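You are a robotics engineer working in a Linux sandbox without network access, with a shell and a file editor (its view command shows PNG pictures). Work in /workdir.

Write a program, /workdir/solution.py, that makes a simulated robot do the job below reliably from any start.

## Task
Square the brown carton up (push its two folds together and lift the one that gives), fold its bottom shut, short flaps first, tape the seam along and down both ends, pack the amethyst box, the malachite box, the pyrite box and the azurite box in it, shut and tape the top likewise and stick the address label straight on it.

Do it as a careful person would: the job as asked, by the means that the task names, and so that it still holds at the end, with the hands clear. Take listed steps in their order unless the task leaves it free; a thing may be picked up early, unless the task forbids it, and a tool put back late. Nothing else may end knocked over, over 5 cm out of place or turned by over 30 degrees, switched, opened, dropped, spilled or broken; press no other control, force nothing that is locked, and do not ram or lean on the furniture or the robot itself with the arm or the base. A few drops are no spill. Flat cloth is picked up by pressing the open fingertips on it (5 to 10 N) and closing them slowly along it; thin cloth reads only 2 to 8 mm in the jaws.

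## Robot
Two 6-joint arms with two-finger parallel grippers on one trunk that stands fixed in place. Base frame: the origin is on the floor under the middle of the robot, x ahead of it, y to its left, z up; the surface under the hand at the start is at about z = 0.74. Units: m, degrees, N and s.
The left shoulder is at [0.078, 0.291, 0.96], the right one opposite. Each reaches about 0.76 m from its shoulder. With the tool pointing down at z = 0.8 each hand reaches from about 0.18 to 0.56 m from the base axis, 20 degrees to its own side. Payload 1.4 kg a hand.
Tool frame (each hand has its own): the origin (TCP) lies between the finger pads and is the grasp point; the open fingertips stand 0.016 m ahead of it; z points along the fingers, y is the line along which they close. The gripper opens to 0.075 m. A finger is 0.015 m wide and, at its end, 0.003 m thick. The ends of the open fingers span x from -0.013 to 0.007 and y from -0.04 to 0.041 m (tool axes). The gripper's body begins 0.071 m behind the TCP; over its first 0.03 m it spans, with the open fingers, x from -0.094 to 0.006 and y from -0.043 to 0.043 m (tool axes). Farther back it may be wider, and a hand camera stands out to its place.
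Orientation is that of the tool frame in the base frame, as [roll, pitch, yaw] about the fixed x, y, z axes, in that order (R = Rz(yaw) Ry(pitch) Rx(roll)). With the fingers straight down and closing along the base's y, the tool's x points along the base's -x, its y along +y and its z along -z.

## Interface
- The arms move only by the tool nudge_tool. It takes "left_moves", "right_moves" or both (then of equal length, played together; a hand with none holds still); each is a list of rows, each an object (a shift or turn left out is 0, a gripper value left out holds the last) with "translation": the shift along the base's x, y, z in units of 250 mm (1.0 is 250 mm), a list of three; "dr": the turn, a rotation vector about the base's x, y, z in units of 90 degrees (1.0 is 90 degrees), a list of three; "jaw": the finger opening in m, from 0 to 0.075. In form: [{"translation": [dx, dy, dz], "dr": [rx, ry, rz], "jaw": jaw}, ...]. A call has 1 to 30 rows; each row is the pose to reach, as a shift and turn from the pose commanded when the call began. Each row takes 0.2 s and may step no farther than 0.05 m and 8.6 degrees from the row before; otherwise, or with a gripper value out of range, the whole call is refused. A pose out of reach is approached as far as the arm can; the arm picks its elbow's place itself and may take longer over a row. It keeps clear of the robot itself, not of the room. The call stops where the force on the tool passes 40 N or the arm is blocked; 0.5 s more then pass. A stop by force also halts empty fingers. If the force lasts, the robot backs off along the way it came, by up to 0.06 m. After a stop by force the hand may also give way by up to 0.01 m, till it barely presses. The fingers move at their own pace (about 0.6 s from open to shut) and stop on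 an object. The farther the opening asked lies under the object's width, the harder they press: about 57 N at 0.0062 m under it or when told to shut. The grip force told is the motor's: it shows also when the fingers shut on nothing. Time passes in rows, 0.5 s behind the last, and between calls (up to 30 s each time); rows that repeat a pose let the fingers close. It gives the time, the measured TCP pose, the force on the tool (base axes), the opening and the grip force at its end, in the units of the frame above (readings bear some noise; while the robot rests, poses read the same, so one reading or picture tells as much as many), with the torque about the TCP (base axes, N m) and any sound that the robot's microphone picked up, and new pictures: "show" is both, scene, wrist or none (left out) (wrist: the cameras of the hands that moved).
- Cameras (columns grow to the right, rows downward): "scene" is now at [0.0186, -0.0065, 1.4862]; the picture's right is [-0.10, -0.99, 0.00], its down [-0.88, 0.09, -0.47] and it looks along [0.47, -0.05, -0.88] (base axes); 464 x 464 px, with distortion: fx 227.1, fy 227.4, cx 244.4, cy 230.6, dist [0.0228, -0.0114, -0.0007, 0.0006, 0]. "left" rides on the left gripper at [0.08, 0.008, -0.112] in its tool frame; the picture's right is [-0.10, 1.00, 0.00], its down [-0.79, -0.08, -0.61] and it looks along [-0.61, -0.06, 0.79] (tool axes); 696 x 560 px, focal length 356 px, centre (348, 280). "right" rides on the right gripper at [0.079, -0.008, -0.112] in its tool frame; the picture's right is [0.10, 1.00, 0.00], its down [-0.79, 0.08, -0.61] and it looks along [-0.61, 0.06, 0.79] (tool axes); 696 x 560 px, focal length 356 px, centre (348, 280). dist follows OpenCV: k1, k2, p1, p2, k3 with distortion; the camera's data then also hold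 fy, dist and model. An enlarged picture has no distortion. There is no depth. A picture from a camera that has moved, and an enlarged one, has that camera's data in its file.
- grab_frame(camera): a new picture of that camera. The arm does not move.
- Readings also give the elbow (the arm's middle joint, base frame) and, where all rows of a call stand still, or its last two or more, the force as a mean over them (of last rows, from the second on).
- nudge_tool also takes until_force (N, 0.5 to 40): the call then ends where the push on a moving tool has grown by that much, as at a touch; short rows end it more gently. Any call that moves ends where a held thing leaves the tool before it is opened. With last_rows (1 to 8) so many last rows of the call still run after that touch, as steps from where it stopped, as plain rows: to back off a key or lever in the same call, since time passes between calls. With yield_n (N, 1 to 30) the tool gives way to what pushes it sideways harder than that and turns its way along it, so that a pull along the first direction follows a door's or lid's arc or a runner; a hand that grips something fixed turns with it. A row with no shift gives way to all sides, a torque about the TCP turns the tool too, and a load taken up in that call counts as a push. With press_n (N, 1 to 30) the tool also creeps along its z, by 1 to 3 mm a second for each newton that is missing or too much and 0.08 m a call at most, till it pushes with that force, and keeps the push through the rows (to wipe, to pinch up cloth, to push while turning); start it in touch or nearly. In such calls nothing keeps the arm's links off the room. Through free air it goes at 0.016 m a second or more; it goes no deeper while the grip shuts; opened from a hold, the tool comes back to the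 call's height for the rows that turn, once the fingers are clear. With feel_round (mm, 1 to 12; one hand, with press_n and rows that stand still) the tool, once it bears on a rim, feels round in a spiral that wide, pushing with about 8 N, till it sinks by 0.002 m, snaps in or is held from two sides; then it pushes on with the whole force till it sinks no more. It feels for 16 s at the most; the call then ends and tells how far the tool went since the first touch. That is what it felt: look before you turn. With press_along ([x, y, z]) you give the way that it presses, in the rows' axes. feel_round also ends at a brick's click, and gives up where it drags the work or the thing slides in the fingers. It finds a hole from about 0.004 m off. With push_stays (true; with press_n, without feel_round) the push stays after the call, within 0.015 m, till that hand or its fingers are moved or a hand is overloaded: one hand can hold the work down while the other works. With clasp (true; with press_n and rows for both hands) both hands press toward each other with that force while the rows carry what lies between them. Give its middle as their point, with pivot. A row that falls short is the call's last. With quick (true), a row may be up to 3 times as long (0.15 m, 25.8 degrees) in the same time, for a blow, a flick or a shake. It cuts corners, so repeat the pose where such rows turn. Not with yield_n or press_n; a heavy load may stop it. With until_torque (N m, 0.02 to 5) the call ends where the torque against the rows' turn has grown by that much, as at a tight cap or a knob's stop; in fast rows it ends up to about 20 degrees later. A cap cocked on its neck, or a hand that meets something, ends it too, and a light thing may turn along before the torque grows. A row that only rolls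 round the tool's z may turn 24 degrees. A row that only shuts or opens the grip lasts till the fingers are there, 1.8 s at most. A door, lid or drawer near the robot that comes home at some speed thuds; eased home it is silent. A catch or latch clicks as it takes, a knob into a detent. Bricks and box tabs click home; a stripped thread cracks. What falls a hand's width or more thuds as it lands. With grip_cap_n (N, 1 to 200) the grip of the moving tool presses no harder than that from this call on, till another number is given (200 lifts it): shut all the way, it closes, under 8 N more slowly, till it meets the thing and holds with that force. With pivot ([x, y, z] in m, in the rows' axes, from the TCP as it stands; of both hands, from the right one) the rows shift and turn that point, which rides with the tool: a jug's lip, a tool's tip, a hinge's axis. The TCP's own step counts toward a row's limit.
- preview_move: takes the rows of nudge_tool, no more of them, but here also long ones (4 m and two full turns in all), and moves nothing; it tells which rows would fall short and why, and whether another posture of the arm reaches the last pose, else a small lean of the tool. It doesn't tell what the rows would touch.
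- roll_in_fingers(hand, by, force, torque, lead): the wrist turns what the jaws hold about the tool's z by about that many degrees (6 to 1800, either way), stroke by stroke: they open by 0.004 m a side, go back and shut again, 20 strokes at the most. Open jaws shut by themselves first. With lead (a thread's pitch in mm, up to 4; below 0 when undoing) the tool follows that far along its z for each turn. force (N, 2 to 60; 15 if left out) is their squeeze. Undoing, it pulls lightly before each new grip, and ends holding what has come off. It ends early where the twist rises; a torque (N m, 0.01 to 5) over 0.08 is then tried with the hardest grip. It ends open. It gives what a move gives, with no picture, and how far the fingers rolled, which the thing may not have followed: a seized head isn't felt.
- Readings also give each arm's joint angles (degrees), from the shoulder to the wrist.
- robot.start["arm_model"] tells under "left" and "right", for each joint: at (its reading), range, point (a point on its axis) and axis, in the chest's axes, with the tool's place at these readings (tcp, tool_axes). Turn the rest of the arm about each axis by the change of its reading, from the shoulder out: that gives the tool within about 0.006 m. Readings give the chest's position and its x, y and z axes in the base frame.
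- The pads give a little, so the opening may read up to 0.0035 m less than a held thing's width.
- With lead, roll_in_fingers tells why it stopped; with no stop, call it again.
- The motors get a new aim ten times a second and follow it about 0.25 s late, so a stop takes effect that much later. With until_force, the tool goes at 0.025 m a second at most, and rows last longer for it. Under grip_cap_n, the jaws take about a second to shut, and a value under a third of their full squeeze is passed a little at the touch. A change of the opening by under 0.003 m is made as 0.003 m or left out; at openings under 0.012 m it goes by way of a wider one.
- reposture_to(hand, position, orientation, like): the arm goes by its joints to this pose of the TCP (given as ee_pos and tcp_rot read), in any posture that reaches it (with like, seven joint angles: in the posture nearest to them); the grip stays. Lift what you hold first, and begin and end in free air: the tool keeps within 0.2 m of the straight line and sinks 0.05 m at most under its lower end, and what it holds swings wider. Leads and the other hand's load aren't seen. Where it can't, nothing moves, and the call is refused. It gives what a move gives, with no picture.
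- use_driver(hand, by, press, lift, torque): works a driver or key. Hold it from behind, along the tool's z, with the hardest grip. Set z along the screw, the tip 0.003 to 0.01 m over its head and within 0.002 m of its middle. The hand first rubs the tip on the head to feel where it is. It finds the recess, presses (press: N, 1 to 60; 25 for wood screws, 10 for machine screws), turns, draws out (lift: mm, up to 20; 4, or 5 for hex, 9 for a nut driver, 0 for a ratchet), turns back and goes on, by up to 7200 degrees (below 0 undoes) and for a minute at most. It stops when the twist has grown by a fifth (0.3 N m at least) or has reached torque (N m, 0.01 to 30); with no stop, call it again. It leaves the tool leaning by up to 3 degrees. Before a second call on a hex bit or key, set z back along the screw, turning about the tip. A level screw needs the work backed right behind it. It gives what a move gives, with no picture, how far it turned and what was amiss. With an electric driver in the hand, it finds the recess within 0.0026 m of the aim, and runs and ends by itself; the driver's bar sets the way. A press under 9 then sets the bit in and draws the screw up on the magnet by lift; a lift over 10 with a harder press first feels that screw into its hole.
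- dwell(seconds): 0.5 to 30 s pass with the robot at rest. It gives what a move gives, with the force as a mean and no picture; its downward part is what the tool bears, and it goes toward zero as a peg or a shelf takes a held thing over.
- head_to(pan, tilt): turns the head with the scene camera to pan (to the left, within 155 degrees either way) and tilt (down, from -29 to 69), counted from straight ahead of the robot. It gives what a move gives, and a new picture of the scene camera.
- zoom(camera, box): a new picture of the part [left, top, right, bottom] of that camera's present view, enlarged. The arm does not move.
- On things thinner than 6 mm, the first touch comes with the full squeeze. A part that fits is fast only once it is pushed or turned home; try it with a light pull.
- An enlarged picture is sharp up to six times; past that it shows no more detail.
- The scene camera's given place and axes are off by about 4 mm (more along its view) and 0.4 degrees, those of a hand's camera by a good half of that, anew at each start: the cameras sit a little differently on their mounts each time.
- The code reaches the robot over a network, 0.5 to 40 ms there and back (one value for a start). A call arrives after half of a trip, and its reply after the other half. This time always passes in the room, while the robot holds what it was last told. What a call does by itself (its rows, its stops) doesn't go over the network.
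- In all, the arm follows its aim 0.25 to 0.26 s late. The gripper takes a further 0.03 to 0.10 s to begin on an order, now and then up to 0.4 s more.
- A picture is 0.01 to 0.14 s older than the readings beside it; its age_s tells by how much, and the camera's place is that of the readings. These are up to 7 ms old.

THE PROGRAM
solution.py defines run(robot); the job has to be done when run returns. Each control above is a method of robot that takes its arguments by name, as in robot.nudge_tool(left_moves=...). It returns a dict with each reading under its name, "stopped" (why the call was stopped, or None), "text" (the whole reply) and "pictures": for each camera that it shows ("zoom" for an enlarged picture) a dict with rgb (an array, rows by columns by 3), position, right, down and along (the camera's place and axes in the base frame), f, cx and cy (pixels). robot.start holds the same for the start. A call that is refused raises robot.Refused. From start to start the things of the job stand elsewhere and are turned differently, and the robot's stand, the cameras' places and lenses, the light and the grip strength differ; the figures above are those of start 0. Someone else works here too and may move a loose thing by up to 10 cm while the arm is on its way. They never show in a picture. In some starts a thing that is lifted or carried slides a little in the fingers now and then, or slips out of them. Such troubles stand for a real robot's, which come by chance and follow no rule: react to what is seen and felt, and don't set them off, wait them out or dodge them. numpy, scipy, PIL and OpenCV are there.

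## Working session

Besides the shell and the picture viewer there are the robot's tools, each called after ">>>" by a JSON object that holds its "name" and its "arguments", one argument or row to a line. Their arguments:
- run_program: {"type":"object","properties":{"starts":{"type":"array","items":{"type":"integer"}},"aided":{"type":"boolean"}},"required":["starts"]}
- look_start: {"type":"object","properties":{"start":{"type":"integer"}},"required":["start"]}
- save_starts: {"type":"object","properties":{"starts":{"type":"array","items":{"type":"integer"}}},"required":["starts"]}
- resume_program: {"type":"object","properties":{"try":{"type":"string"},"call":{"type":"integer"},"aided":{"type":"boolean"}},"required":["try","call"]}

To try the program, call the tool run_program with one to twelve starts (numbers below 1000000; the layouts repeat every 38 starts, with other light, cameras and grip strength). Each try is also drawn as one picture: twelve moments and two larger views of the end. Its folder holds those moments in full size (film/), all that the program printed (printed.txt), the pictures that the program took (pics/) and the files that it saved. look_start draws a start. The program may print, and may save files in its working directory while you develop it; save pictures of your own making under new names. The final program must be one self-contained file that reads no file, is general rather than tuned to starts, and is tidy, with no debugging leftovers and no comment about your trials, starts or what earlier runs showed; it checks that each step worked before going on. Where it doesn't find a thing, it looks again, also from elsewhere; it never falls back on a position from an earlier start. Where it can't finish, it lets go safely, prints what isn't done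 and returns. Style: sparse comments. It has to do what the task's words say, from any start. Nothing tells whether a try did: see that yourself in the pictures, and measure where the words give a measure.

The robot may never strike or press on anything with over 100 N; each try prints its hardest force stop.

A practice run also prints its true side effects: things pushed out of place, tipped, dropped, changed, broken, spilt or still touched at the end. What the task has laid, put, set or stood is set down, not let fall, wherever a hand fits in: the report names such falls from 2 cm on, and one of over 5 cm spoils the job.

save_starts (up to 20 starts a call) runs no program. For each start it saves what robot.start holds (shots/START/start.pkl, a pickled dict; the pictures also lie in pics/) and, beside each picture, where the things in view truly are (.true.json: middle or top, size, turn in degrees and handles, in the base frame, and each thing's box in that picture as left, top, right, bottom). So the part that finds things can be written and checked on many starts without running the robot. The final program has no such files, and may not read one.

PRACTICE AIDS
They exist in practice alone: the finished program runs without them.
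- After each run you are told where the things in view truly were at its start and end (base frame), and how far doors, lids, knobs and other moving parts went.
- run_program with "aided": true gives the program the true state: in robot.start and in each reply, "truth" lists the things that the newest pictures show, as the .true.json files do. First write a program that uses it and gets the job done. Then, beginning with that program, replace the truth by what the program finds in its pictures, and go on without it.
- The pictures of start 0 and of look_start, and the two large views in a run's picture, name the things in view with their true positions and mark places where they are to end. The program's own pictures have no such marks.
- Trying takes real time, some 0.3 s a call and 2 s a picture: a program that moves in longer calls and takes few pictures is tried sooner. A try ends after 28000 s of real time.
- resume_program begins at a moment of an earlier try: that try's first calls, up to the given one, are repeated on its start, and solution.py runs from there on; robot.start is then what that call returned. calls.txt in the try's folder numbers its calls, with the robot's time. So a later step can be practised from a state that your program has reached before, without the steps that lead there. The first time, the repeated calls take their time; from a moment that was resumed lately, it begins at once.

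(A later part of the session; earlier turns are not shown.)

```bash
cd /workdir && wc -l src/*.py && cat src/a_kin.py src/a_shape.py src/b_bot.py
```

```text
  152 src/a_kin.py
   41 src/a_shape.py
  162 src/b_bot.py
  145 src/c_things.py
  243 src/d_eye.py
  163 src/e_job.py
  275 src/f_open.py
   87 src/g_flaps.py
  139 src/h_boxes.py
    9 src/z_run.py
   95 src/zz_dev.py
 1511 total
"""Erects a carton, tapes its bottom, packs four boxes, tapes its top and labels it."""
import itertools
import re
from dataclasses import dataclass, replace

import cv2
import numpy as np
from scipy.spatial.transform import Rotation

TABLE = 0.74
UP = np.array([0.0, 0.0, 1.0])
EX = np.array([1.0, 0.0, 0.0])
EY = np.array([0.0, 1.0, 0.0])


# ---------------------------------------------------------------- geometry

def vec(*a):
    return np.array(a, float)


def unit(v):
    v = np.asarray(v, float)
    return v / np.linalg.norm(v)


def cos(deg):
    return np.cos(np.radians(deg))


def sin(deg):
    return np.sin(np.radians(deg))


def rot(axis, deg):
    x, y, z = axis
    K = np.array([[0, -z, y], [z, 0, -x], [-y, x, 0]])
    return np.eye(3) + sin(deg) * K + (1 - cos(deg)) * K @ K


def rotvec(R):
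    return Rotation.from_matrix(R).as_rotvec()


def from_rotvec(v):
    return Rotation.from_rotvec(v).as_matrix()


def angle_of(R):
    return np.degrees(np.linalg.norm(rotvec(R)))


def wrap(deg, period=360.0):
    return (deg + period / 2) % period - period / 2


def heading(deg):
    return vec(cos(deg), sin(deg), 0)


def level(p, z=0.0):
    return vec(p[0], p[1], z)


def apart(p, q):
    return np.hypot(p[0] - q[0], p[1] - q[1])


def yaw_of(v):
    return np.degrees(np.arctan2(v[1], v[0]))


def frame(z, y):
    """Tool axes with the fingers along z, closing as nearly as can be along y."""
    z = unit(z)
    y = unit(y - z * (z @ y))
    return np.column_stack([np.cross(y, z), y, z])


def down(yaw=0.0, lean=0.0, side=0.0):
    """Fingers down, turned by yaw; lean swings the tips ahead, side swings them to the left."""
    return rot(UP, yaw) @ rot(EX, side) @ rot(EY, -lean) @ np.diag([-1.0, 1.0, -1.0])


# -------------------------------------------------------------- kinematics

UPPER, FORE, FORE_BEND, WRIST, TOOL_Z, TOOL_X = 0.264, 0.2522, 13.76, 0.0741, 0.1662, 0.044
LIMITS = np.array([[-148, 173], [-88, 118], [2, 175], [-88, 88], [2, 178], [-118, 118]], float)
SIDE = {'left': 1.0, 'right': -1.0}


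def links(hand, q):
    """Shoulder, elbow, wrist, wrist centre, TCP and tool axes at six joint angles."""
    s = SIDE[hand]
    A = rot(UP, -s * q[0])
    shoulder = vec(0.06, 0.3 * s, 0.96) + A @ vec(0.02, 0, 0)
    elbow = shoulder + A @ rot(EY, q[1]) @ UP * UPPER
    wrist = elbow + A @ rot(EY, q[1] + q[2] - FORE_BEND) @ UP * FORE
    B = A @ rot(EY, q[1] + q[2] + q[3])
    centre = wrist + B @ UP * WRIST
    R = B @ rot(EX, -s * (q[4] - 90)) @ rot(UP, -s * q[5])
    return shoulder, elbow, wrist, centre, centre + R @ vec(TOOL_X, 0, TOOL_Z), R


def joints(hand, p, R):
    """Joint angles for a tool pose and how many degrees they keep from their ends (below 0: out of reach)."""
    s = SIDE[hand]
    w = p - R @ vec(TOOL_X, 0, TOOL_Z) - vec(0.06, 0.3 * s, 0.96)
    az = np.arctan2(w[1], w[0])
    c, n = np.cos(az), np.sin(az)
    M = np.array([[c, n, 0], [-n, c, 0], [0, 0, 1]]) @ R
    pitch = np.arctan2(M[0, 2], M[2, 2])
    if pitch < -np.pi / 2:
        pitch += 2 * np.pi
    swing = np.arcsin(np.clip(M[1, 2], -1, 1))
    roll = np.arctan2(M[1, 0], M[1, 1])
    r = np.hypot(w[0], w[1]) - 0.02 - WRIST * np.sin(pitch)
    h = w[2] - WRIST * np.cos(pitch)
    d = np.hypot(r, h)
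    bend = np.arccos(np.clip((d * d - UPPER ** 2 - FORE ** 2) / (2 * UPPER * FORE), -1, 1))
    q1 = np.degrees(np.arctan2(r, h) - np.arctan2(FORE * np.sin(bend), UPPER + FORE * np.cos(bend)))
    q2 = np.degrees(bend) + FORE_BEND
    q = vec(-s * np.degrees(az), q1, q2, np.degrees(pitch) - q1 - q2, 90 + s * np.degrees(swing), -s * np.degrees(roll))
    return q, min((q - LIMITS[:, 0]).min(), (LIMITS[:, 1] - q).min(), (UPPER + FORE - 0.004 - d) * 1000)


def room(hand, pose):
    """How far a pose keeps from the joints' ends (degrees) and the hand's camera from the trunk (mm)."""
    camera = pose[0] + pose[1] @ vec(0.08, 0, -0.112)
    trunk = min(max(camera[0] - 0.193, camera[2] - 0.866), max(apart(camera, (0.06, 0.3 * SIDE[hand])) - 0.095, camera[2] - 1.06))
    return min(joints(hand, pose[0], pose[1])[1], trunk * 1000)


def jacobian(hand, q):
    """Shift and turn of the tool for each radian of each joint."""
    p, R = links(hand, q)[4:]
    cols = []
    for k in range(6):
        p1, R1 = links(hand, q + 0.01 * np.eye(6)[k])[4:]
        cols.append(np.r_[p1 - p, rotvec(R1 @ R.T)] / np.radians(0.01))
    return np.array(cols).T


STIFFNESS = vec(80, 80, 80, 10, 10, 10)


def loaded(hand, p, R, force, torque=None):
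    """The aim at which the soft joints hold the pose while the tool gives this force (at the fingertips if no torque)."""
    q = joints(hand, p, R)[0]
    if torque is None:
        torque = np.cross(R @ vec(0, 0, 0.012), force)
    return links(hand, q + np.degrees(jacobian(hand, q).T @ np.r_[force, torque] / STIFFNESS))[4:]


# --------------------------------------------------------------- clearance

def hand_balls(opening):
    """Balls (x, y, z, radius) in tool axes that fill the gripper and its camera."""
    balls = [(0.08, 0, -0.112, 0.022), (0.045, 0, -0.122, 0.01), (0.01, 0, -0.135, 0.01),
             (-0.044, 0, -0.105, 0.032), (-0.044, 0, -0.14, 0.032), (-0.044, 0, -0.17, 0.034),
             (-0.08, 0, -0.092, 0.016)]
    for s in (-1, 1):
        y = opening / 2
        balls += [(-0.003, s * (y + 0.002), 0.01, 0.006), (-0.006, s * (y + 0.004), -0.006, 0.009),
                  (-0.006, s * (y + 0.009), -0.028, 0.011), (-0.024, s * (y + 0.009), -0.032, 0.011),
                  (-0.008, s * (y + 0.022), -0.053, 0.014), (-0.034, s * (y + 0.02), -0.056, 0.015),
                  (-0.06, s * (y + 0.02), -0.064, 0.014),
                  (-0.008, s * 0.034, -0.08, 0.013), (-0.044, s * 0.034, -0.08, 0.013), (-0.08, s * 0.034, -0.08, 0.013)]
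    return np.array(balls)


def arm_balls(hand, p, R, opening, load=()):
    """Middles and radii of balls that fill the hand with its load, the wrist and the forearm."""
    _, elbow, wrist, centre = links(hand, joints(hand, p, R)[0])[:4]
    across = unit(np.cross(UP, centre - vec(0.06, 0.3 * SIDE[hand], 0)))
    front = np.cross(unit(centre - wrist), across)
    balls = np.vstack([hand_balls(opening), *load])
    more = [centre + front * 0.055, wrist + front * 0.04] + [wrist + (elbow - wrist) * t for t in np.linspace(0, 1, 7)]
    return np.vstack([p + balls[:, :3] @ R.T, more]), np.r_[balls[:, 3], [0.043] * len(more)]


def block(centre, size, yaw):
    return np.asarray(centre, float), np.asarray(size, float) / 2, rot(UP, yaw)


def gap(middles, radii, blocks):
    """Least distance of the balls from the blocks; below 0 where they overlap."""
    least = np.inf
    for centre, half, R in blocks:
        d = np.abs((middles - centre) @ R) - half
        d = np.linalg.norm(np.maximum(d, 0), axis=1) + np.minimum(d.max(axis=1), 0)
        least = min(least, (d - radii).min())
    return least


# ------------------------------------------------------------------ motion

HANDS = ('left', 'right')
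TIP = vec(-0.003, 0, 0.014)
PARK = vec(-60, -15, 125, 62, 90, -30)
TABLE_TOP = block((0.6, 0, TABLE - 0.05), (1.0, 2.0, 0.1), 0)


class Trouble(Exception):
    pass


def blend(a, b, t):
    return a[0] + (b[0] - a[0]) * t, from_rotvec(rotvec(b[1] @ a[1].T) * t) @ a[1]


def raised(pose, height):
    return (pose[0] + UP * height, *pose[1:])


def joint_path(hand, a, b, count):
    qa, qb = joints(hand, a[0], a[1])[0], joints(hand, b[0], b[1])[0]
    return [links(hand, qa + (qb - qa) * (i + 1) / count)[4:] for i in range(count)]


class Bot:
    """Absolute moves on top of nudge_tool.

    A pose is (position, axes, opening or None) as the arm reads it; a goal is a pose for each hand that moves.
    Places are given as the head's camera sees them; offset leads from those to each arm's readings.
    """

    def __init__(self, robot):
        self.robot = robot
        self.now = dict(robot.start)
        self.aim = {h: self.read(h) for h in HANDS}
        self.offset = {h: np.zeros(3) for h in HANDS}
        self.load = {h: () for h in HANDS}

    def note(self, reply):
        self.now.update(reply)
        return reply

    def read(self, hand):
        R = Rotation.from_euler('xyz', self.now[hand + '_tcp_rot'], degrees=True).as_matrix()
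        return vec(*self.now[hand + '_ee_pos']), R

    def width(self, hand):
        return self.now[hand + '_width']

    def point(self, hand, at=TIP):
        p, R = self.read(hand)
        return p + R @ at - self.offset[hand]

    def pose(self, hand, P, R, jaw=None, at=TIP, force=None, torque=None):
        """The aim that puts the tool's point `at` on P, pushing with this force."""
        p = P + self.offset[hand] - R @ at
        return (p, R, jaw) if force is None else (*loaded(hand, p, R, force, torque), jaw)

    def shifted(self, hand, by, jaw=None):
        return self.aim[hand][0] + by, self.aim[hand][1], jaw

    def balls(self, hand, pose):
        opening = pose[2] if len(pose) > 2 and pose[2] is not None else self.width(hand)
        return arm_balls(hand, pose[0] - self.offset[hand], pose[1], opening, self.load[hand])

    def play(self, paths, **options):
        """Runs equally long lists of poses, one row for each."""
        moves = {}
        for h, path in paths.items():
            p0, R0 = self.aim[h]
            moves[h + '_moves'] = [
                {'translation': ((p - p0) / 0.25).tolist(), 'dr': (rotvec(R @ R0.T) / (np.pi / 2)).tolist(),
                 **({} if jaw is None else {'jaw': float(jaw)})} for p, R, jaw in path[:30]]
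        try:
            reply = self.note(self.robot.nudge_tool(**moves, **options))
        except self.robot.Refused as refusal:
            raise Trouble(f'a move was refused: {refusal}')
        why, done = reply['stopped'] or next((k for k in reply if 'out of reach' in k), None), 30
        for h, path in paths.items():
            self.aim[h] = self.read(h) if why else path[:30][-1][:2]
        if why:
            # Card that springs from the fingers ends a call as a dropped load does.
            if 'left the tool' not in why or any(self.load[h] and h + ' hand' in why for h in paths):
                raise Trouble(f'a move ended early: {why}')
            done = int(re.search(r'row (\d+)', why)[1])
            self.go({h: path[:done][-1] for h, path in paths.items()}, **options)
        if done < len(next(iter(paths.values()))):
            self.play({h: path[done:] for h, path in paths.items()}, **options)

    def go(self, *goals, step=0.025, turn=6.0, hold=0, **options):
        """Straight lines through the goals."""
        paths = {h: [] for goal in goals for h in goal}
        last = {h: (*self.aim[h], None) for h in paths}
        for goal in goals:
            goal = {**last, **goal}
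            n = max(max(np.linalg.norm(g[0] - last[h][0]) / step, angle_of(g[1] @ last[h][1].T) / turn) for h, g in goal.items())
            n = max(1, int(np.ceil(n - 1e-6)))
            for h, g in goal.items():
                paths[h] += [(*blend(last[h], g, (i + 1) / n), g[2]) for i in range(n)]
            last = goal
        self.play({h: path + path[-1:] * hold for h, path in paths.items()}, **options)

    def grip(self, hand, opening, rows=4, **options):
        self.play({hand: [(*self.aim[hand], opening)] * rows}, **options)
        return self.width(hand)

    def wait(self, seconds):
        self.note(self.robot.dwell(seconds=seconds))

    def settle(self, *hands):
        """In free air: takes up what the hands rest off their aims."""
        goal = {h: (*self.aim[h], None) for h in hands if np.linalg.norm(self.read(h)[0] - self.aim[h][0]) > 0.0025
                or angle_of(self.read(h)[1] @ self.aim[h][1].T) > 1.5}
        for h in goal:
            self.aim[h] = self.read(h)
        if goal:
            self.go(goal)

    def route(self, hand, goal, blocks):
        """Waypoints to a pose that keep the arm clear of the blocks."""
        start = (*self.aim[hand], None)
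        wide = max(self.width(hand), goal[2] or 0)

        def clear(pose):
            return gap(*self.balls(hand, (pose[0], pose[1], wide)), blocks)

        def lifted(pose, height):
            shoulder = vec(0.06, 0.3 * SIDE[hand], pose[0][2])
            for inward in (0, 0.03, 0.06, 0.1):
                higher = (pose[0] + UP * height + unit(shoulder - pose[0]) * inward, pose[1], None)
                if room(hand, higher) > 3:
                    return [higher]
            return []

        need, best = min(0.025, clear(start), clear(goal)) - 0.003, None
        for a, b in ((0, 0), (0.05, 0), (0, 0.05), (0.05, 0.05), (0.1, 0.05), (0.05, 0.1), (0.1, 0.1), (0.16, 0.16), (0.22, 0.22)):
            way = (lifted(start, a) if a else []) + (lifted(goal, b) if b else []) + [goal]
            least = min(clear(p) for u, v in zip([start] + way, way) for p in joint_path(hand, u, v, 10))
            if least >= need:
                return way
            if best is None or least > best[0]:
                best = least, way
        return best[1]

    def travel(self, goal, blocks, pace=0.04):
        """Goes to a goal by the joints, which never leaves the arms' reach."""
        paths = {}
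        for h, pose in goal.items():
            last, paths[h] = self.aim[h], []
            for way in self.route(h, pose, blocks + [TABLE_TOP]):
                for count in range(1, 100):
                    leg = joint_path(h, last, way, count)
                    if all(np.linalg.norm(u[0] - v[0]) < pace and angle_of(u[1] @ v[1].T) < pace * 205
                           for u, v in zip([last] + leg, leg)):
                        break
                paths[h] += [(*p, way[2]) for p in leg]
                last = way
        count = max(map(len, paths.values()))
        self.play({h: path + path[-1:] * (count - len(path)) for h, path in paths.items()})
```

```bash
cd /workdir && cat src/c_things.py src/e_job.py src/z_run.py src/zz_dev.py
```

```text
# ------------------------------------------------------------------ things

LENGTH, WIDTH, WALL, FLAP, CARD = 0.213, 0.143, 0.096, 0.07, 0.004
BOX = vec(0.062, 0.046, 0.034)
LABEL, LABEL_Z = vec(0.114, 0.076, 0.001), 0.815
GUN_Z = 0.769
ROLL, ROLLER, HANDLE = vec(0.037, 0.0075, 0), vec(0.142, -0.051, 0), vec(-0.093, -0.017, 0)
ROLLER_RADIUS = 0.0115
NEAR, RIGHT, FAR, LEFT = range(4)
UNFOLDED, SHUT = (0, 0, 0, 0), (90, 90, 90, 90)


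@dataclass(frozen=True, eq=False)
class Thing:
    """Something that lies on the table; parts() are cuboids about its middle, x along its yaw."""
    centre: np.ndarray
    yaw: float

    @property
    def ahead(self):
        return heading(self.yaw)

    @property
    def right(self):
        return heading(self.yaw - 90)

    def place(self, local):
        return self.centre + np.asarray(local) @ rot(UP, self.yaw).T

    def blocks(self):
        return [(self.place(c), half, rot(UP, self.yaw) @ R) for c, half, R in self.bulk()]

    def bulk(self):
        return self.parts()

    def marks(self):
        return []

    def differs(self, other, shift, turn):
        return apart(self.centre, other.centre) > shift or abs(wrap(self.yaw - other.yaw)) > turn


def rectangle(x, y, z):
    corners = [vec(x, y, z), vec(-x, y, z), vec(-x, -y, z), vec(x, -y, z)]
    return list(zip(corners, corners[1:] + corners[:1]))


def circle(centre, radius):
    points = [centre + heading(a) * radius for a in range(0, 361, 15)]
    return list(zip(points, points[1:]))


class Box(Thing):
    def parts(self):
        return [block(UP * (TABLE + BOX[2] / 2), BOX, 0)]

    def marks(self):
        return rectangle(0.026, 0.0145, TABLE + BOX[2])


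class Label(Thing):
    """The label on its feeder; it overhangs at its back end."""

    def parts(self):
        return [block(UP * LABEL_Z, LABEL, 0)]

    def bulk(self):
        return self.parts() + [block((0.026, 0, TABLE + 0.0375), (0.118, 0.12, 0.075), 0)]


class Gun(Thing):
    def parts(self):
        return [block(HANDLE + UP * GUN_Z, (0.12, 0.022, 0.026), 0)]

    def marks(self):
        return circle(ROLL + UP * 0.794, 0.055) + circle(ROLL + UP * 0.795, 0.036)

    def bulk(self):
        roll = [block(ROLL + UP * GUN_Z, (0.112, 0.047, 0.058), a) for a in (0, 45, 90, 135)]
        return self.parts() + roll + [block((0.125, -0.025, GUN_Z), (0.08, 0.08, 0.058), 0)]


@dataclass(frozen=True, eq=False)
class Carton(Thing):
    """Flat or lying, its open ends point along its yaw; standing, its long walls face that way.

    turned: it lay on its other face at first. skew: how far it is out of square. flaps: the angles of the upper ones.
    """
    stance: str = 'flat'
    turned: bool = False
    skew: float = 0.0
    flaps: tuple = UNFOLDED

    @property
    def hinge(self):
        return {'bottom up': 0.907, 'upright': 0.839}[self.stance]

    @property
    def middle(self):
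        return level(self.centre, TABLE + (CARD + WIDTH * cos(self.skew)) / 2 if self.stance == 'lying' else self.hinge - 0.0485)

    def at(self, right=0.0, ahead=0.0, up=0.0):
        """A point counted from the middle between the hinges of the upper long flaps."""
        return self.place((ahead, -right, self.hinge + up))

    def parts(self):
        if self.stance == 'flat':
            return [block(UP * (TABLE + 0.0055), (WALL + 2 * FLAP, 0.353, 0.011), 0)]
        axis, across = (EX, -UP) if self.stance == 'lying' else (UP, EX)
        across = (across * cos(self.skew) + EY * sin(self.skew)) * WIDTH / 2
        corners = [UP * self.middle[2] + across * a + EY * b * LENGTH / 2 for a, b in ((-1, 1), (-1, -1), (1, -1), (1, 1))]
        return tube(corners, axis, self.flaps, SHUT if self.stance == 'upright' else UNFOLDED)

    def marks(self):
        if self.stance != 'flat':
            return []
        y, z = -0.035 if self.turned else 0.035, TABLE + 0.011
        return [(vec(x * 0.05, y + d, z), vec(x * 0.114, y + d, z)) for x in (1, -1) for d in (0.003, -0.003)]

    def bulk(self):
        corners = np.array([c + R @ (half * s) for c, half, R in self.parts() for s in CORNERS])
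        low, high = corners.min(axis=0), corners.max(axis=0)
        return [block((low + high) / 2, high - low, 0)]


CORNERS = np.array(list(itertools.product((1.0, -1.0), repeat=3)))


def tube(corners, axis, upper, lower):
    """The four walls between these corners, each followed by its two flaps at the given angles."""
    parts = []
    for k in range(4):
        p, q = corners[k], corners[(k + 1) % 4]
        along, middle, half = unit(q - p), (p + q) / 2, np.linalg.norm(q - p) / 2
        inward = np.cross(axis, along)
        inward = inward * np.sign(inward @ (np.mean(corners, axis=0) - middle))
        reach = 0.0485 if k % 2 == 0 else 0.0445
        parts.append((middle, vec(half, CARD / 2, WALL / 2), np.column_stack([along, inward, axis])))
        for out, angle in ((axis, upper[k]), (-axis, lower[k])):
            way = out * cos(angle) + inward * sin(angle)
            parts.append((middle + out * reach + way * FLAP / 2, vec(half - 0.003, CARD / 2, FLAP / 2),
                          np.column_stack([along, np.cross(way, along), way])))
    return parts


# --------------------------------------------------------------------- job

BOXES = ('amethyst', 'malachite', 'pyrite', 'azurite')
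HEAD = (-10, 58)


class Job:
    """What is known of the things, and the ways to look at them."""

    def __init__(self, robot):
        self.robot, self.bot = robot, Bot(robot)
        self.camera = self.carton = self.label = self.gun = self.gun_home = self.spot = None
        self.boxes, self.packed = {}, []
        self.front_is_near, self.labelled = True, False
        self.table_from = 0.0
        self.attempt = 0

    def blocks(self, *but):
        things = [self.carton, self.label, self.gun, *self.boxes.values()]
        return [k for thing in things if thing is not None and thing not in but for k in thing.blocks()]

    def travel(self, goal, *but, pace=0.04):
        self.bot.travel(goal, self.blocks(*but), pace)

    def park(self, *hands):
        self.travel({h: (*links(h, PARK)[4:], None) for h in hands or HANDS})

    def turn_head(self, pan, tilt):
        self.camera = Picture(self.bot.note(self.robot.head_to(pan=pan, tilt=tilt))['pictures']['scene'])

    def shade(self, *hands):
        balls = [self.bot.balls(h, self.bot.read(h)) for h in hands]
        return np.vstack([m for m, _ in balls]), np.concatenate([r for _, r in balls]) + 0.005

    def look(self, P, span):
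        """An enlarged picture by the head's camera of so many metres round a point."""
        half = int(np.clip(self.camera.scale(P) * span / 2, 39, 230))
        u, v = (int(np.clip(c, half, 464 - half)) for c in self.camera.pixel(P))
        reply = self.bot.note(self.robot.zoom(camera='scene', box=[u - half, v - half, u + half, v + half]))
        return Picture(reply['pictures']['zoom'], self.shade(*HANDS))

    def look_from(self, hand):
        data = dict(self.bot.note(self.robot.grab_frame(camera=hand))['pictures'][hand])
        data['position'] = vec(*data['position']) - self.bot.offset[hand]
        fingers = hand_balls(self.bot.width(hand))[7:]
        p, R = self.bot.read(hand)
        return Picture(data, (p - self.bot.offset[hand] + fingers[:, :3] @ R.T, fingers[:, 3]))

    def search(self, finders):
        """Runs each finder on views of the table till it has its thing; then from other poses of the head."""
        found = {}
        for head in (HEAD, (15, 52), (-35, 52)):
            if head != HEAD:
                self.turn_head(*head)
            views = ((0.46, 0.22), (0.45, -0.15), (0.47, -0.5)) if head == HEAD else ((0.3, 0.35), (0.6, 0.2), (0.6, -0.3), (0.3, -0.3))
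            pics = [self.look((x, y, TABLE), 0.6) for x, y in views]
            for name, finder in finders.items():
                found[name] = found.get(name) or finder(pics)
            if all(found.values()):
                break
        if head != HEAD:
            self.turn_head(*HEAD)
        missing = [name for name, thing in found.items() if thing is None]
        if missing:
            raise Trouble('not found: ' + ', '.join(missing))
        return found

    def find(self, name, finder, last, span):
        """Looks for a thing where it was, then with the arms out of the way, then all over the table."""
        thing = finder([self.look(level(last.centre, 0.77), span)])
        if thing is None:
            self.park()
            thing = finder([self.look(level(last.centre, 0.77), span + 0.2)]) or self.search({name: finder})[name]
        return thing

    def see_carton(self, wide=False, **state):
        guess = replace(self.carton, **state)
        pic = self.look(level(guess.centre, 0.85), 0.55 if wide else 0.42)
        carton = find_carton(pic, guess, wide)
        if carton is None and not wide:
            return self.see_carton(wide=True, **state)
        if carton is None:
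            raise Trouble('the carton is not as expected')
        self.carton = carton
        return pic

    def boxes_stay(self):
        """Whether the boxes on the table still lie where they did, as far as they can be seen."""
        if not self.boxes:
            return True
        pic = self.look(level(np.mean([box.centre for box in self.boxes.values()], axis=0), 0.77), 0.6)
        for name, box in self.boxes.items():
            lid = box.place(dots(rectangle(0.028, 0.019, TABLE + BOX[2]), 0.008)[0])
            seen = lid[pic.shows(lid, self.carton.blocks() + self.label.blocks())]
            if len(seen) > 8 and pic.sample(cv2.dilate(pic.mask(name).astype(np.float32), np.ones((7, 7))), seen).mean() < 0.6:
                return False
        return True

    def look_round(self):
        """With the arms out of the way, finds all that lies on the table."""
        self.park()
        finders = {name: lambda pics, name=name: find_box(pics, name) for name in BOXES if name not in self.packed}
        found = self.search({**finders, 'tape gun': find_gun, **({} if self.labelled else {'label': find_label})})
        self.boxes = {name: found[name] for name in finders}
        self.gun, self.label = found['tape gun'], found.get('label', self.label)
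        if self.carton is None:
            self.carton = self.search({'carton': find_flat})['carton']
        if self.carton.stance == 'flat':
            self.carton = self.find('carton', find_flat, self.carton, 0.6)

    def hover(self, goal, height):
        """Brings the hands over a goal that depends on the carton, and looks till both agree."""
        for _ in range(3):
            before = self.carton
            self.travel({h: raised(pose, height) for h, pose in goal().items()})
            self.bot.settle(*goal())
            self.see_carton()
            if not before.differs(self.carton, 0.02, 10):
                return
        raise Trouble('the carton does not stay put')


def survey(job):
    job.bot.travel({h: (*links(h, PARK)[4:], None) for h in HANDS}, [block((0.55, 0, TABLE), (0.7, 1.4, 0.2), 0)])
    job.turn_head(*HEAD)
    job.look_round()
    job.gun_home = job.gun
    # What lies on the table tells how near its front edge comes at least.
    job.table_from = min(c[0] - np.abs(R[0]) @ half for c, half, R in job.blocks(job.label))
    job.spot = work_spot(job)


def calibrate(job):
    """Shows the fingertips to the head's camera, which tells how its view lies to each arm's readings."""
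    bot, offsets = job.bot, {h: [] for h in HANDS}
    for x, y in ((0.0, 0.05), (0.03, 0.09), (-0.02, 0.07), (0.04, 0.04)):
        job.travel({h: bot.pose(h, job.spot + vec(x, y * s - 0.03, 0.815), down(0, 0, -35 * s), 0) for h, s in SIDE.items()})
        bot.settle(*HANDS)
        pic = job.look((bot.point('left') + bot.point('right')) / 2, 0.3)
        for h in HANDS:
            seen = find_tip(pic, bot.point(h), bot.read(h)[1])
            if seen is not None:
                offsets[h].append(bot.point(h) - seen)
        if all(len(found) >= 2 for found in offsets.values()):
            break
    if not all(offsets.values()):
        raise Trouble('the fingertips are not to be seen')
    bot.offset = {h: bot.offset[h] + np.median(found, axis=0) for h, found in offsets.items()}


def distance(P, thing):
    return gap(level(P, TABLE + 0.006)[None], 0, [(c, half + UP, R) for c, half, R in thing.blocks()])


def work_spot(job):
    """Where the carton can stand and turn, within reach of both arms and with few boxes in the way."""
    def cost(P):
        return (sum(distance(P, box) < 0.15 for box in job.boxes.values()) + 5 * abs(P[0] - 0.37) + 2 * abs(P[1] + 0.07)
                + 100 * max(0, apart(P, (0.06, 0.3)) - 0.52) + 300 * max(0, job.table_from + 0.06 - P[0])
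                + 300 * max(0, 0.16 - distance(P, job.label)) + 100 * max(0, 0.15 - distance(P, job.gun)))
    return min((vec(x, y, 0) for x in np.arange(0.34, 0.475, 0.01) for y in np.arange(-0.17, 0.005, 0.01)), key=cost)


STEPS = (survey, square_up, stand_up, fold_shut)


def run(robot):
    job = Job(robot)
    for step in STEPS:
        step(job)


import pickle, glob, builtins, traceback, os
np.set_printoptions(precision=3, suppress=True, linewidth=200)
def log(*a):
    with open('log.txt', 'a') as f: builtins.print(*a, file=f)
print = log
KNOWN = {}
def truth(b):
    d = {t['name'].replace('brown carton', 'C'): t for t in b.now.get('truth') or []}; KNOWN.update(d); return d
def tcarton(d):
    for a, c in (('C', 'C back wall'), ('C left wall', 'C right wall'), ('C left top flap', 'C right top flap'), ('C left bottom flap', 'C right bottom flap'), ('C front top flap', 'C back top flap'), ('C front bottom flap', 'C back bottom flap')):
        if a in d and c in d: k = 'pivot' if 'flap' in a else 'centre'; return (vec(*d[a][k]) + vec(*d[c][k])) / 2
def tstate(b):
    d = truth(b); m = tcarton(d); s = '' if m is None else 'C' + mm(m)
    if 'C' in d: s += f" y{d['C']['yaw']:.0f} t{d['C']['tilt']}"
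    g = lambda n: f"{d[n]['now']:.0f}" if n in d else '?'
    s += ' W' + g('C left wall')
    for e in ('bottom', 'top'): s += f' {e[0].upper()}' + '/'.join(g(f'C {w} {e} flap') for w in ('left', 'right', 'front', 'back'))
    return s
def mm(v): return '[' + ' '.join(f'{x*1000:.0f}' for x in v) + ']'
def caller():
    return '<'.join(f.name for f in traceback.extract_stack()[::-1] if f.name[0] not in '<_' and f.name not in ('caller', 'go', 'play', 'run', 'look', 'attempt'))[:48]
_play = Bot.play
def _p(self, paths, **o):
    for h, path in paths.items():
        w = min(path, key=lambda p: room(h, p))
        if room(h, w) < 1.5: log('   !! reach', caller(), h, round(room(h, w)), np.round(joints(h, w[0], w[1])[0]))
    try: _play(self, paths, **o)
    finally:
        with open('moves.txt', 'a') as f: builtins.print(f"{self.now['t']:.0f}", caller()[:30], *[f"{h[0]}{mm(self.point(h))} e{mm(self.read(h)[0]-self.aim[h][0])} w{self.width(h)*1000:.0f}" for h in paths], tstate(self), self.now.pop('sound', ''), file=f)
Bot.play = _p
_Pic = Picture.__init__
def _pi(self, data, shade=None): _Pic(self, data, shade); self.data = data
Picture.__init__ = _pi
SHOTS = []
def _keep(job, pic, kind):
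    os.makedirs('looks', exist_ok=True); b = job.bot
    n = f"looks/{b.now['t']:07.1f}_{len(SHOTS):03d}.pkl"; SHOTS.append(n)
    pickle.dump(dict(data=pic.data, shade=pic.shade, who=caller(), kind=kind, now={k: v for k, v in b.now.items() if k not in ('pictures', 'text')},
                     offset={h: v.copy() for h, v in b.offset.items()}, things=freeze(dict(carton=job.carton, gun=job.gun, label=job.label, **job.boxes))), open(n, 'wb'))
    return pic
def freeze(o):
    if isinstance(o, Thing): return ('THING', type(o).__name__, dict(o.__dict__))
    if isinstance(o, Picture): return ('PIC', o.data)
    if isinstance(o, dict): return {k: freeze(v) for k, v in o.items()}
    return o
def thaw(o):
    if isinstance(o, tuple) and len(o) and isinstance(o[0], str) and o[0] == 'THING': return globals()[o[1]](**o[2])
    if isinstance(o, tuple) and len(o) and isinstance(o[0], str) and o[0] == 'PIC': return Picture(o[1])
    if isinstance(o, dict): return {k: thaw(v) for k, v in o.items()}
    return o
_look, _lookf, _see = Job.look, Job.look_from, Job.see_carton
Job.look = lambda self, *a: _keep(self, _look(self, *a), 'scene')
Job.look_from = lambda self, h: _keep(self, _lookf(self, h), h)
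_fc = find_carton
def find_carton(pic, guess, wide):
    r = _fc(pic, guess, wide); b = JOB.bot; m = tcarton(truth(b))
    e = '' if r is None or m is None else mm((r.centre + KNOWN.get('cam', 0) - m)[:2])
    sc = fit(pic, r or guess, 0.001, 0.5)[1]
    log(f"  {b.now['t']:.0f} see {caller()[12:]}", r and f'{mm(r.centre[:2])} y{r.yaw:.0f} s{r.skew:.0f}', f'sc{sc:.2f} err{e}', tstate(b))
    return r
def _key(b): return (round(b.now['t'], 1), *b.now['left_ee_pos'], *b.now['right_ee_pos'])
def run(robot):
    global JOB
    job = JOB = Job(robot); b = job.bot; first = 0
    if b.now['t'] > 1:
        for fn in sorted(glob.glob('/workdir/runs/*/ck_*.pkl'))[::-1]:
            ck = pickle.load(open(fn, 'rb'))
            if abs(ck['key'][0] - b.now['t']) < 0.35 and np.allclose(ck['key'][1:], _key(b)[1:], atol=0.0012):
                job.__dict__.update(thaw(ck['job'])); b.__dict__.update(ck['bot']); KNOWN.update(ck['known']); first = ck['i']; log('resumed', fn); break
        else: log('NO CHECKPOINT'); return
    for i, step in enumerate(STEPS):
        if i < first: continue
        pickle.dump(dict(key=_key(b), i=i, known=KNOWN, job=freeze({k: v for k, v in job.__dict__.items() if k not in ('robot', 'bot')}),
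                         bot={k: v for k, v in b.__dict__.items() if k not in ('robot', 'now')}), open(f'ck_{i:02d}.pkl', 'wb'))
        if i >= LAST: break
        log(f"== {i} {step.__name__} t={b.now['t']}")
        try: DO(job, step)
        except Exception as e:
            log('FAILED', repr(e) if isinstance(e, Trouble) else traceback.format_exc()[-900:]); log(tstate(b)); job.look((0.42, -0.1, 0.8), 0.8); return
        if i == 0 and b.now.get('truth'):
            d = truth(b); es = [vec(*d[n + ' box']['centre']) - k.centre for n, k in job.boxes.items() if n + ' box' in d]
            KNOWN['cam'] = level(np.mean(es, axis=0)) if es else np.zeros(3)
            if CHEAT:
                for h in HANDS: b.offset[h] = KNOWN['cam'].copy()
            log('  cam', mm(KNOWN['cam'][:2]), 'flat', mm(job.carton.centre[:2]), round(job.carton.yaw), job.carton.turned, 'spot', mm(job.spot[:2]), 'edge', round(job.table_from, 2), 'gun', mm(job.gun.centre[:2]), round(job.gun.yaw))
    log('end', b.now['t'], tstate(b))
def DO(job, step):
    for job.attempt in range(4):
        try: return step(job)
        except Trouble as e:
            log('  TROUBLE', e)
            if step is not square_up or job.attempt == 3: raise
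LAST = 99; CHEAT = True
```

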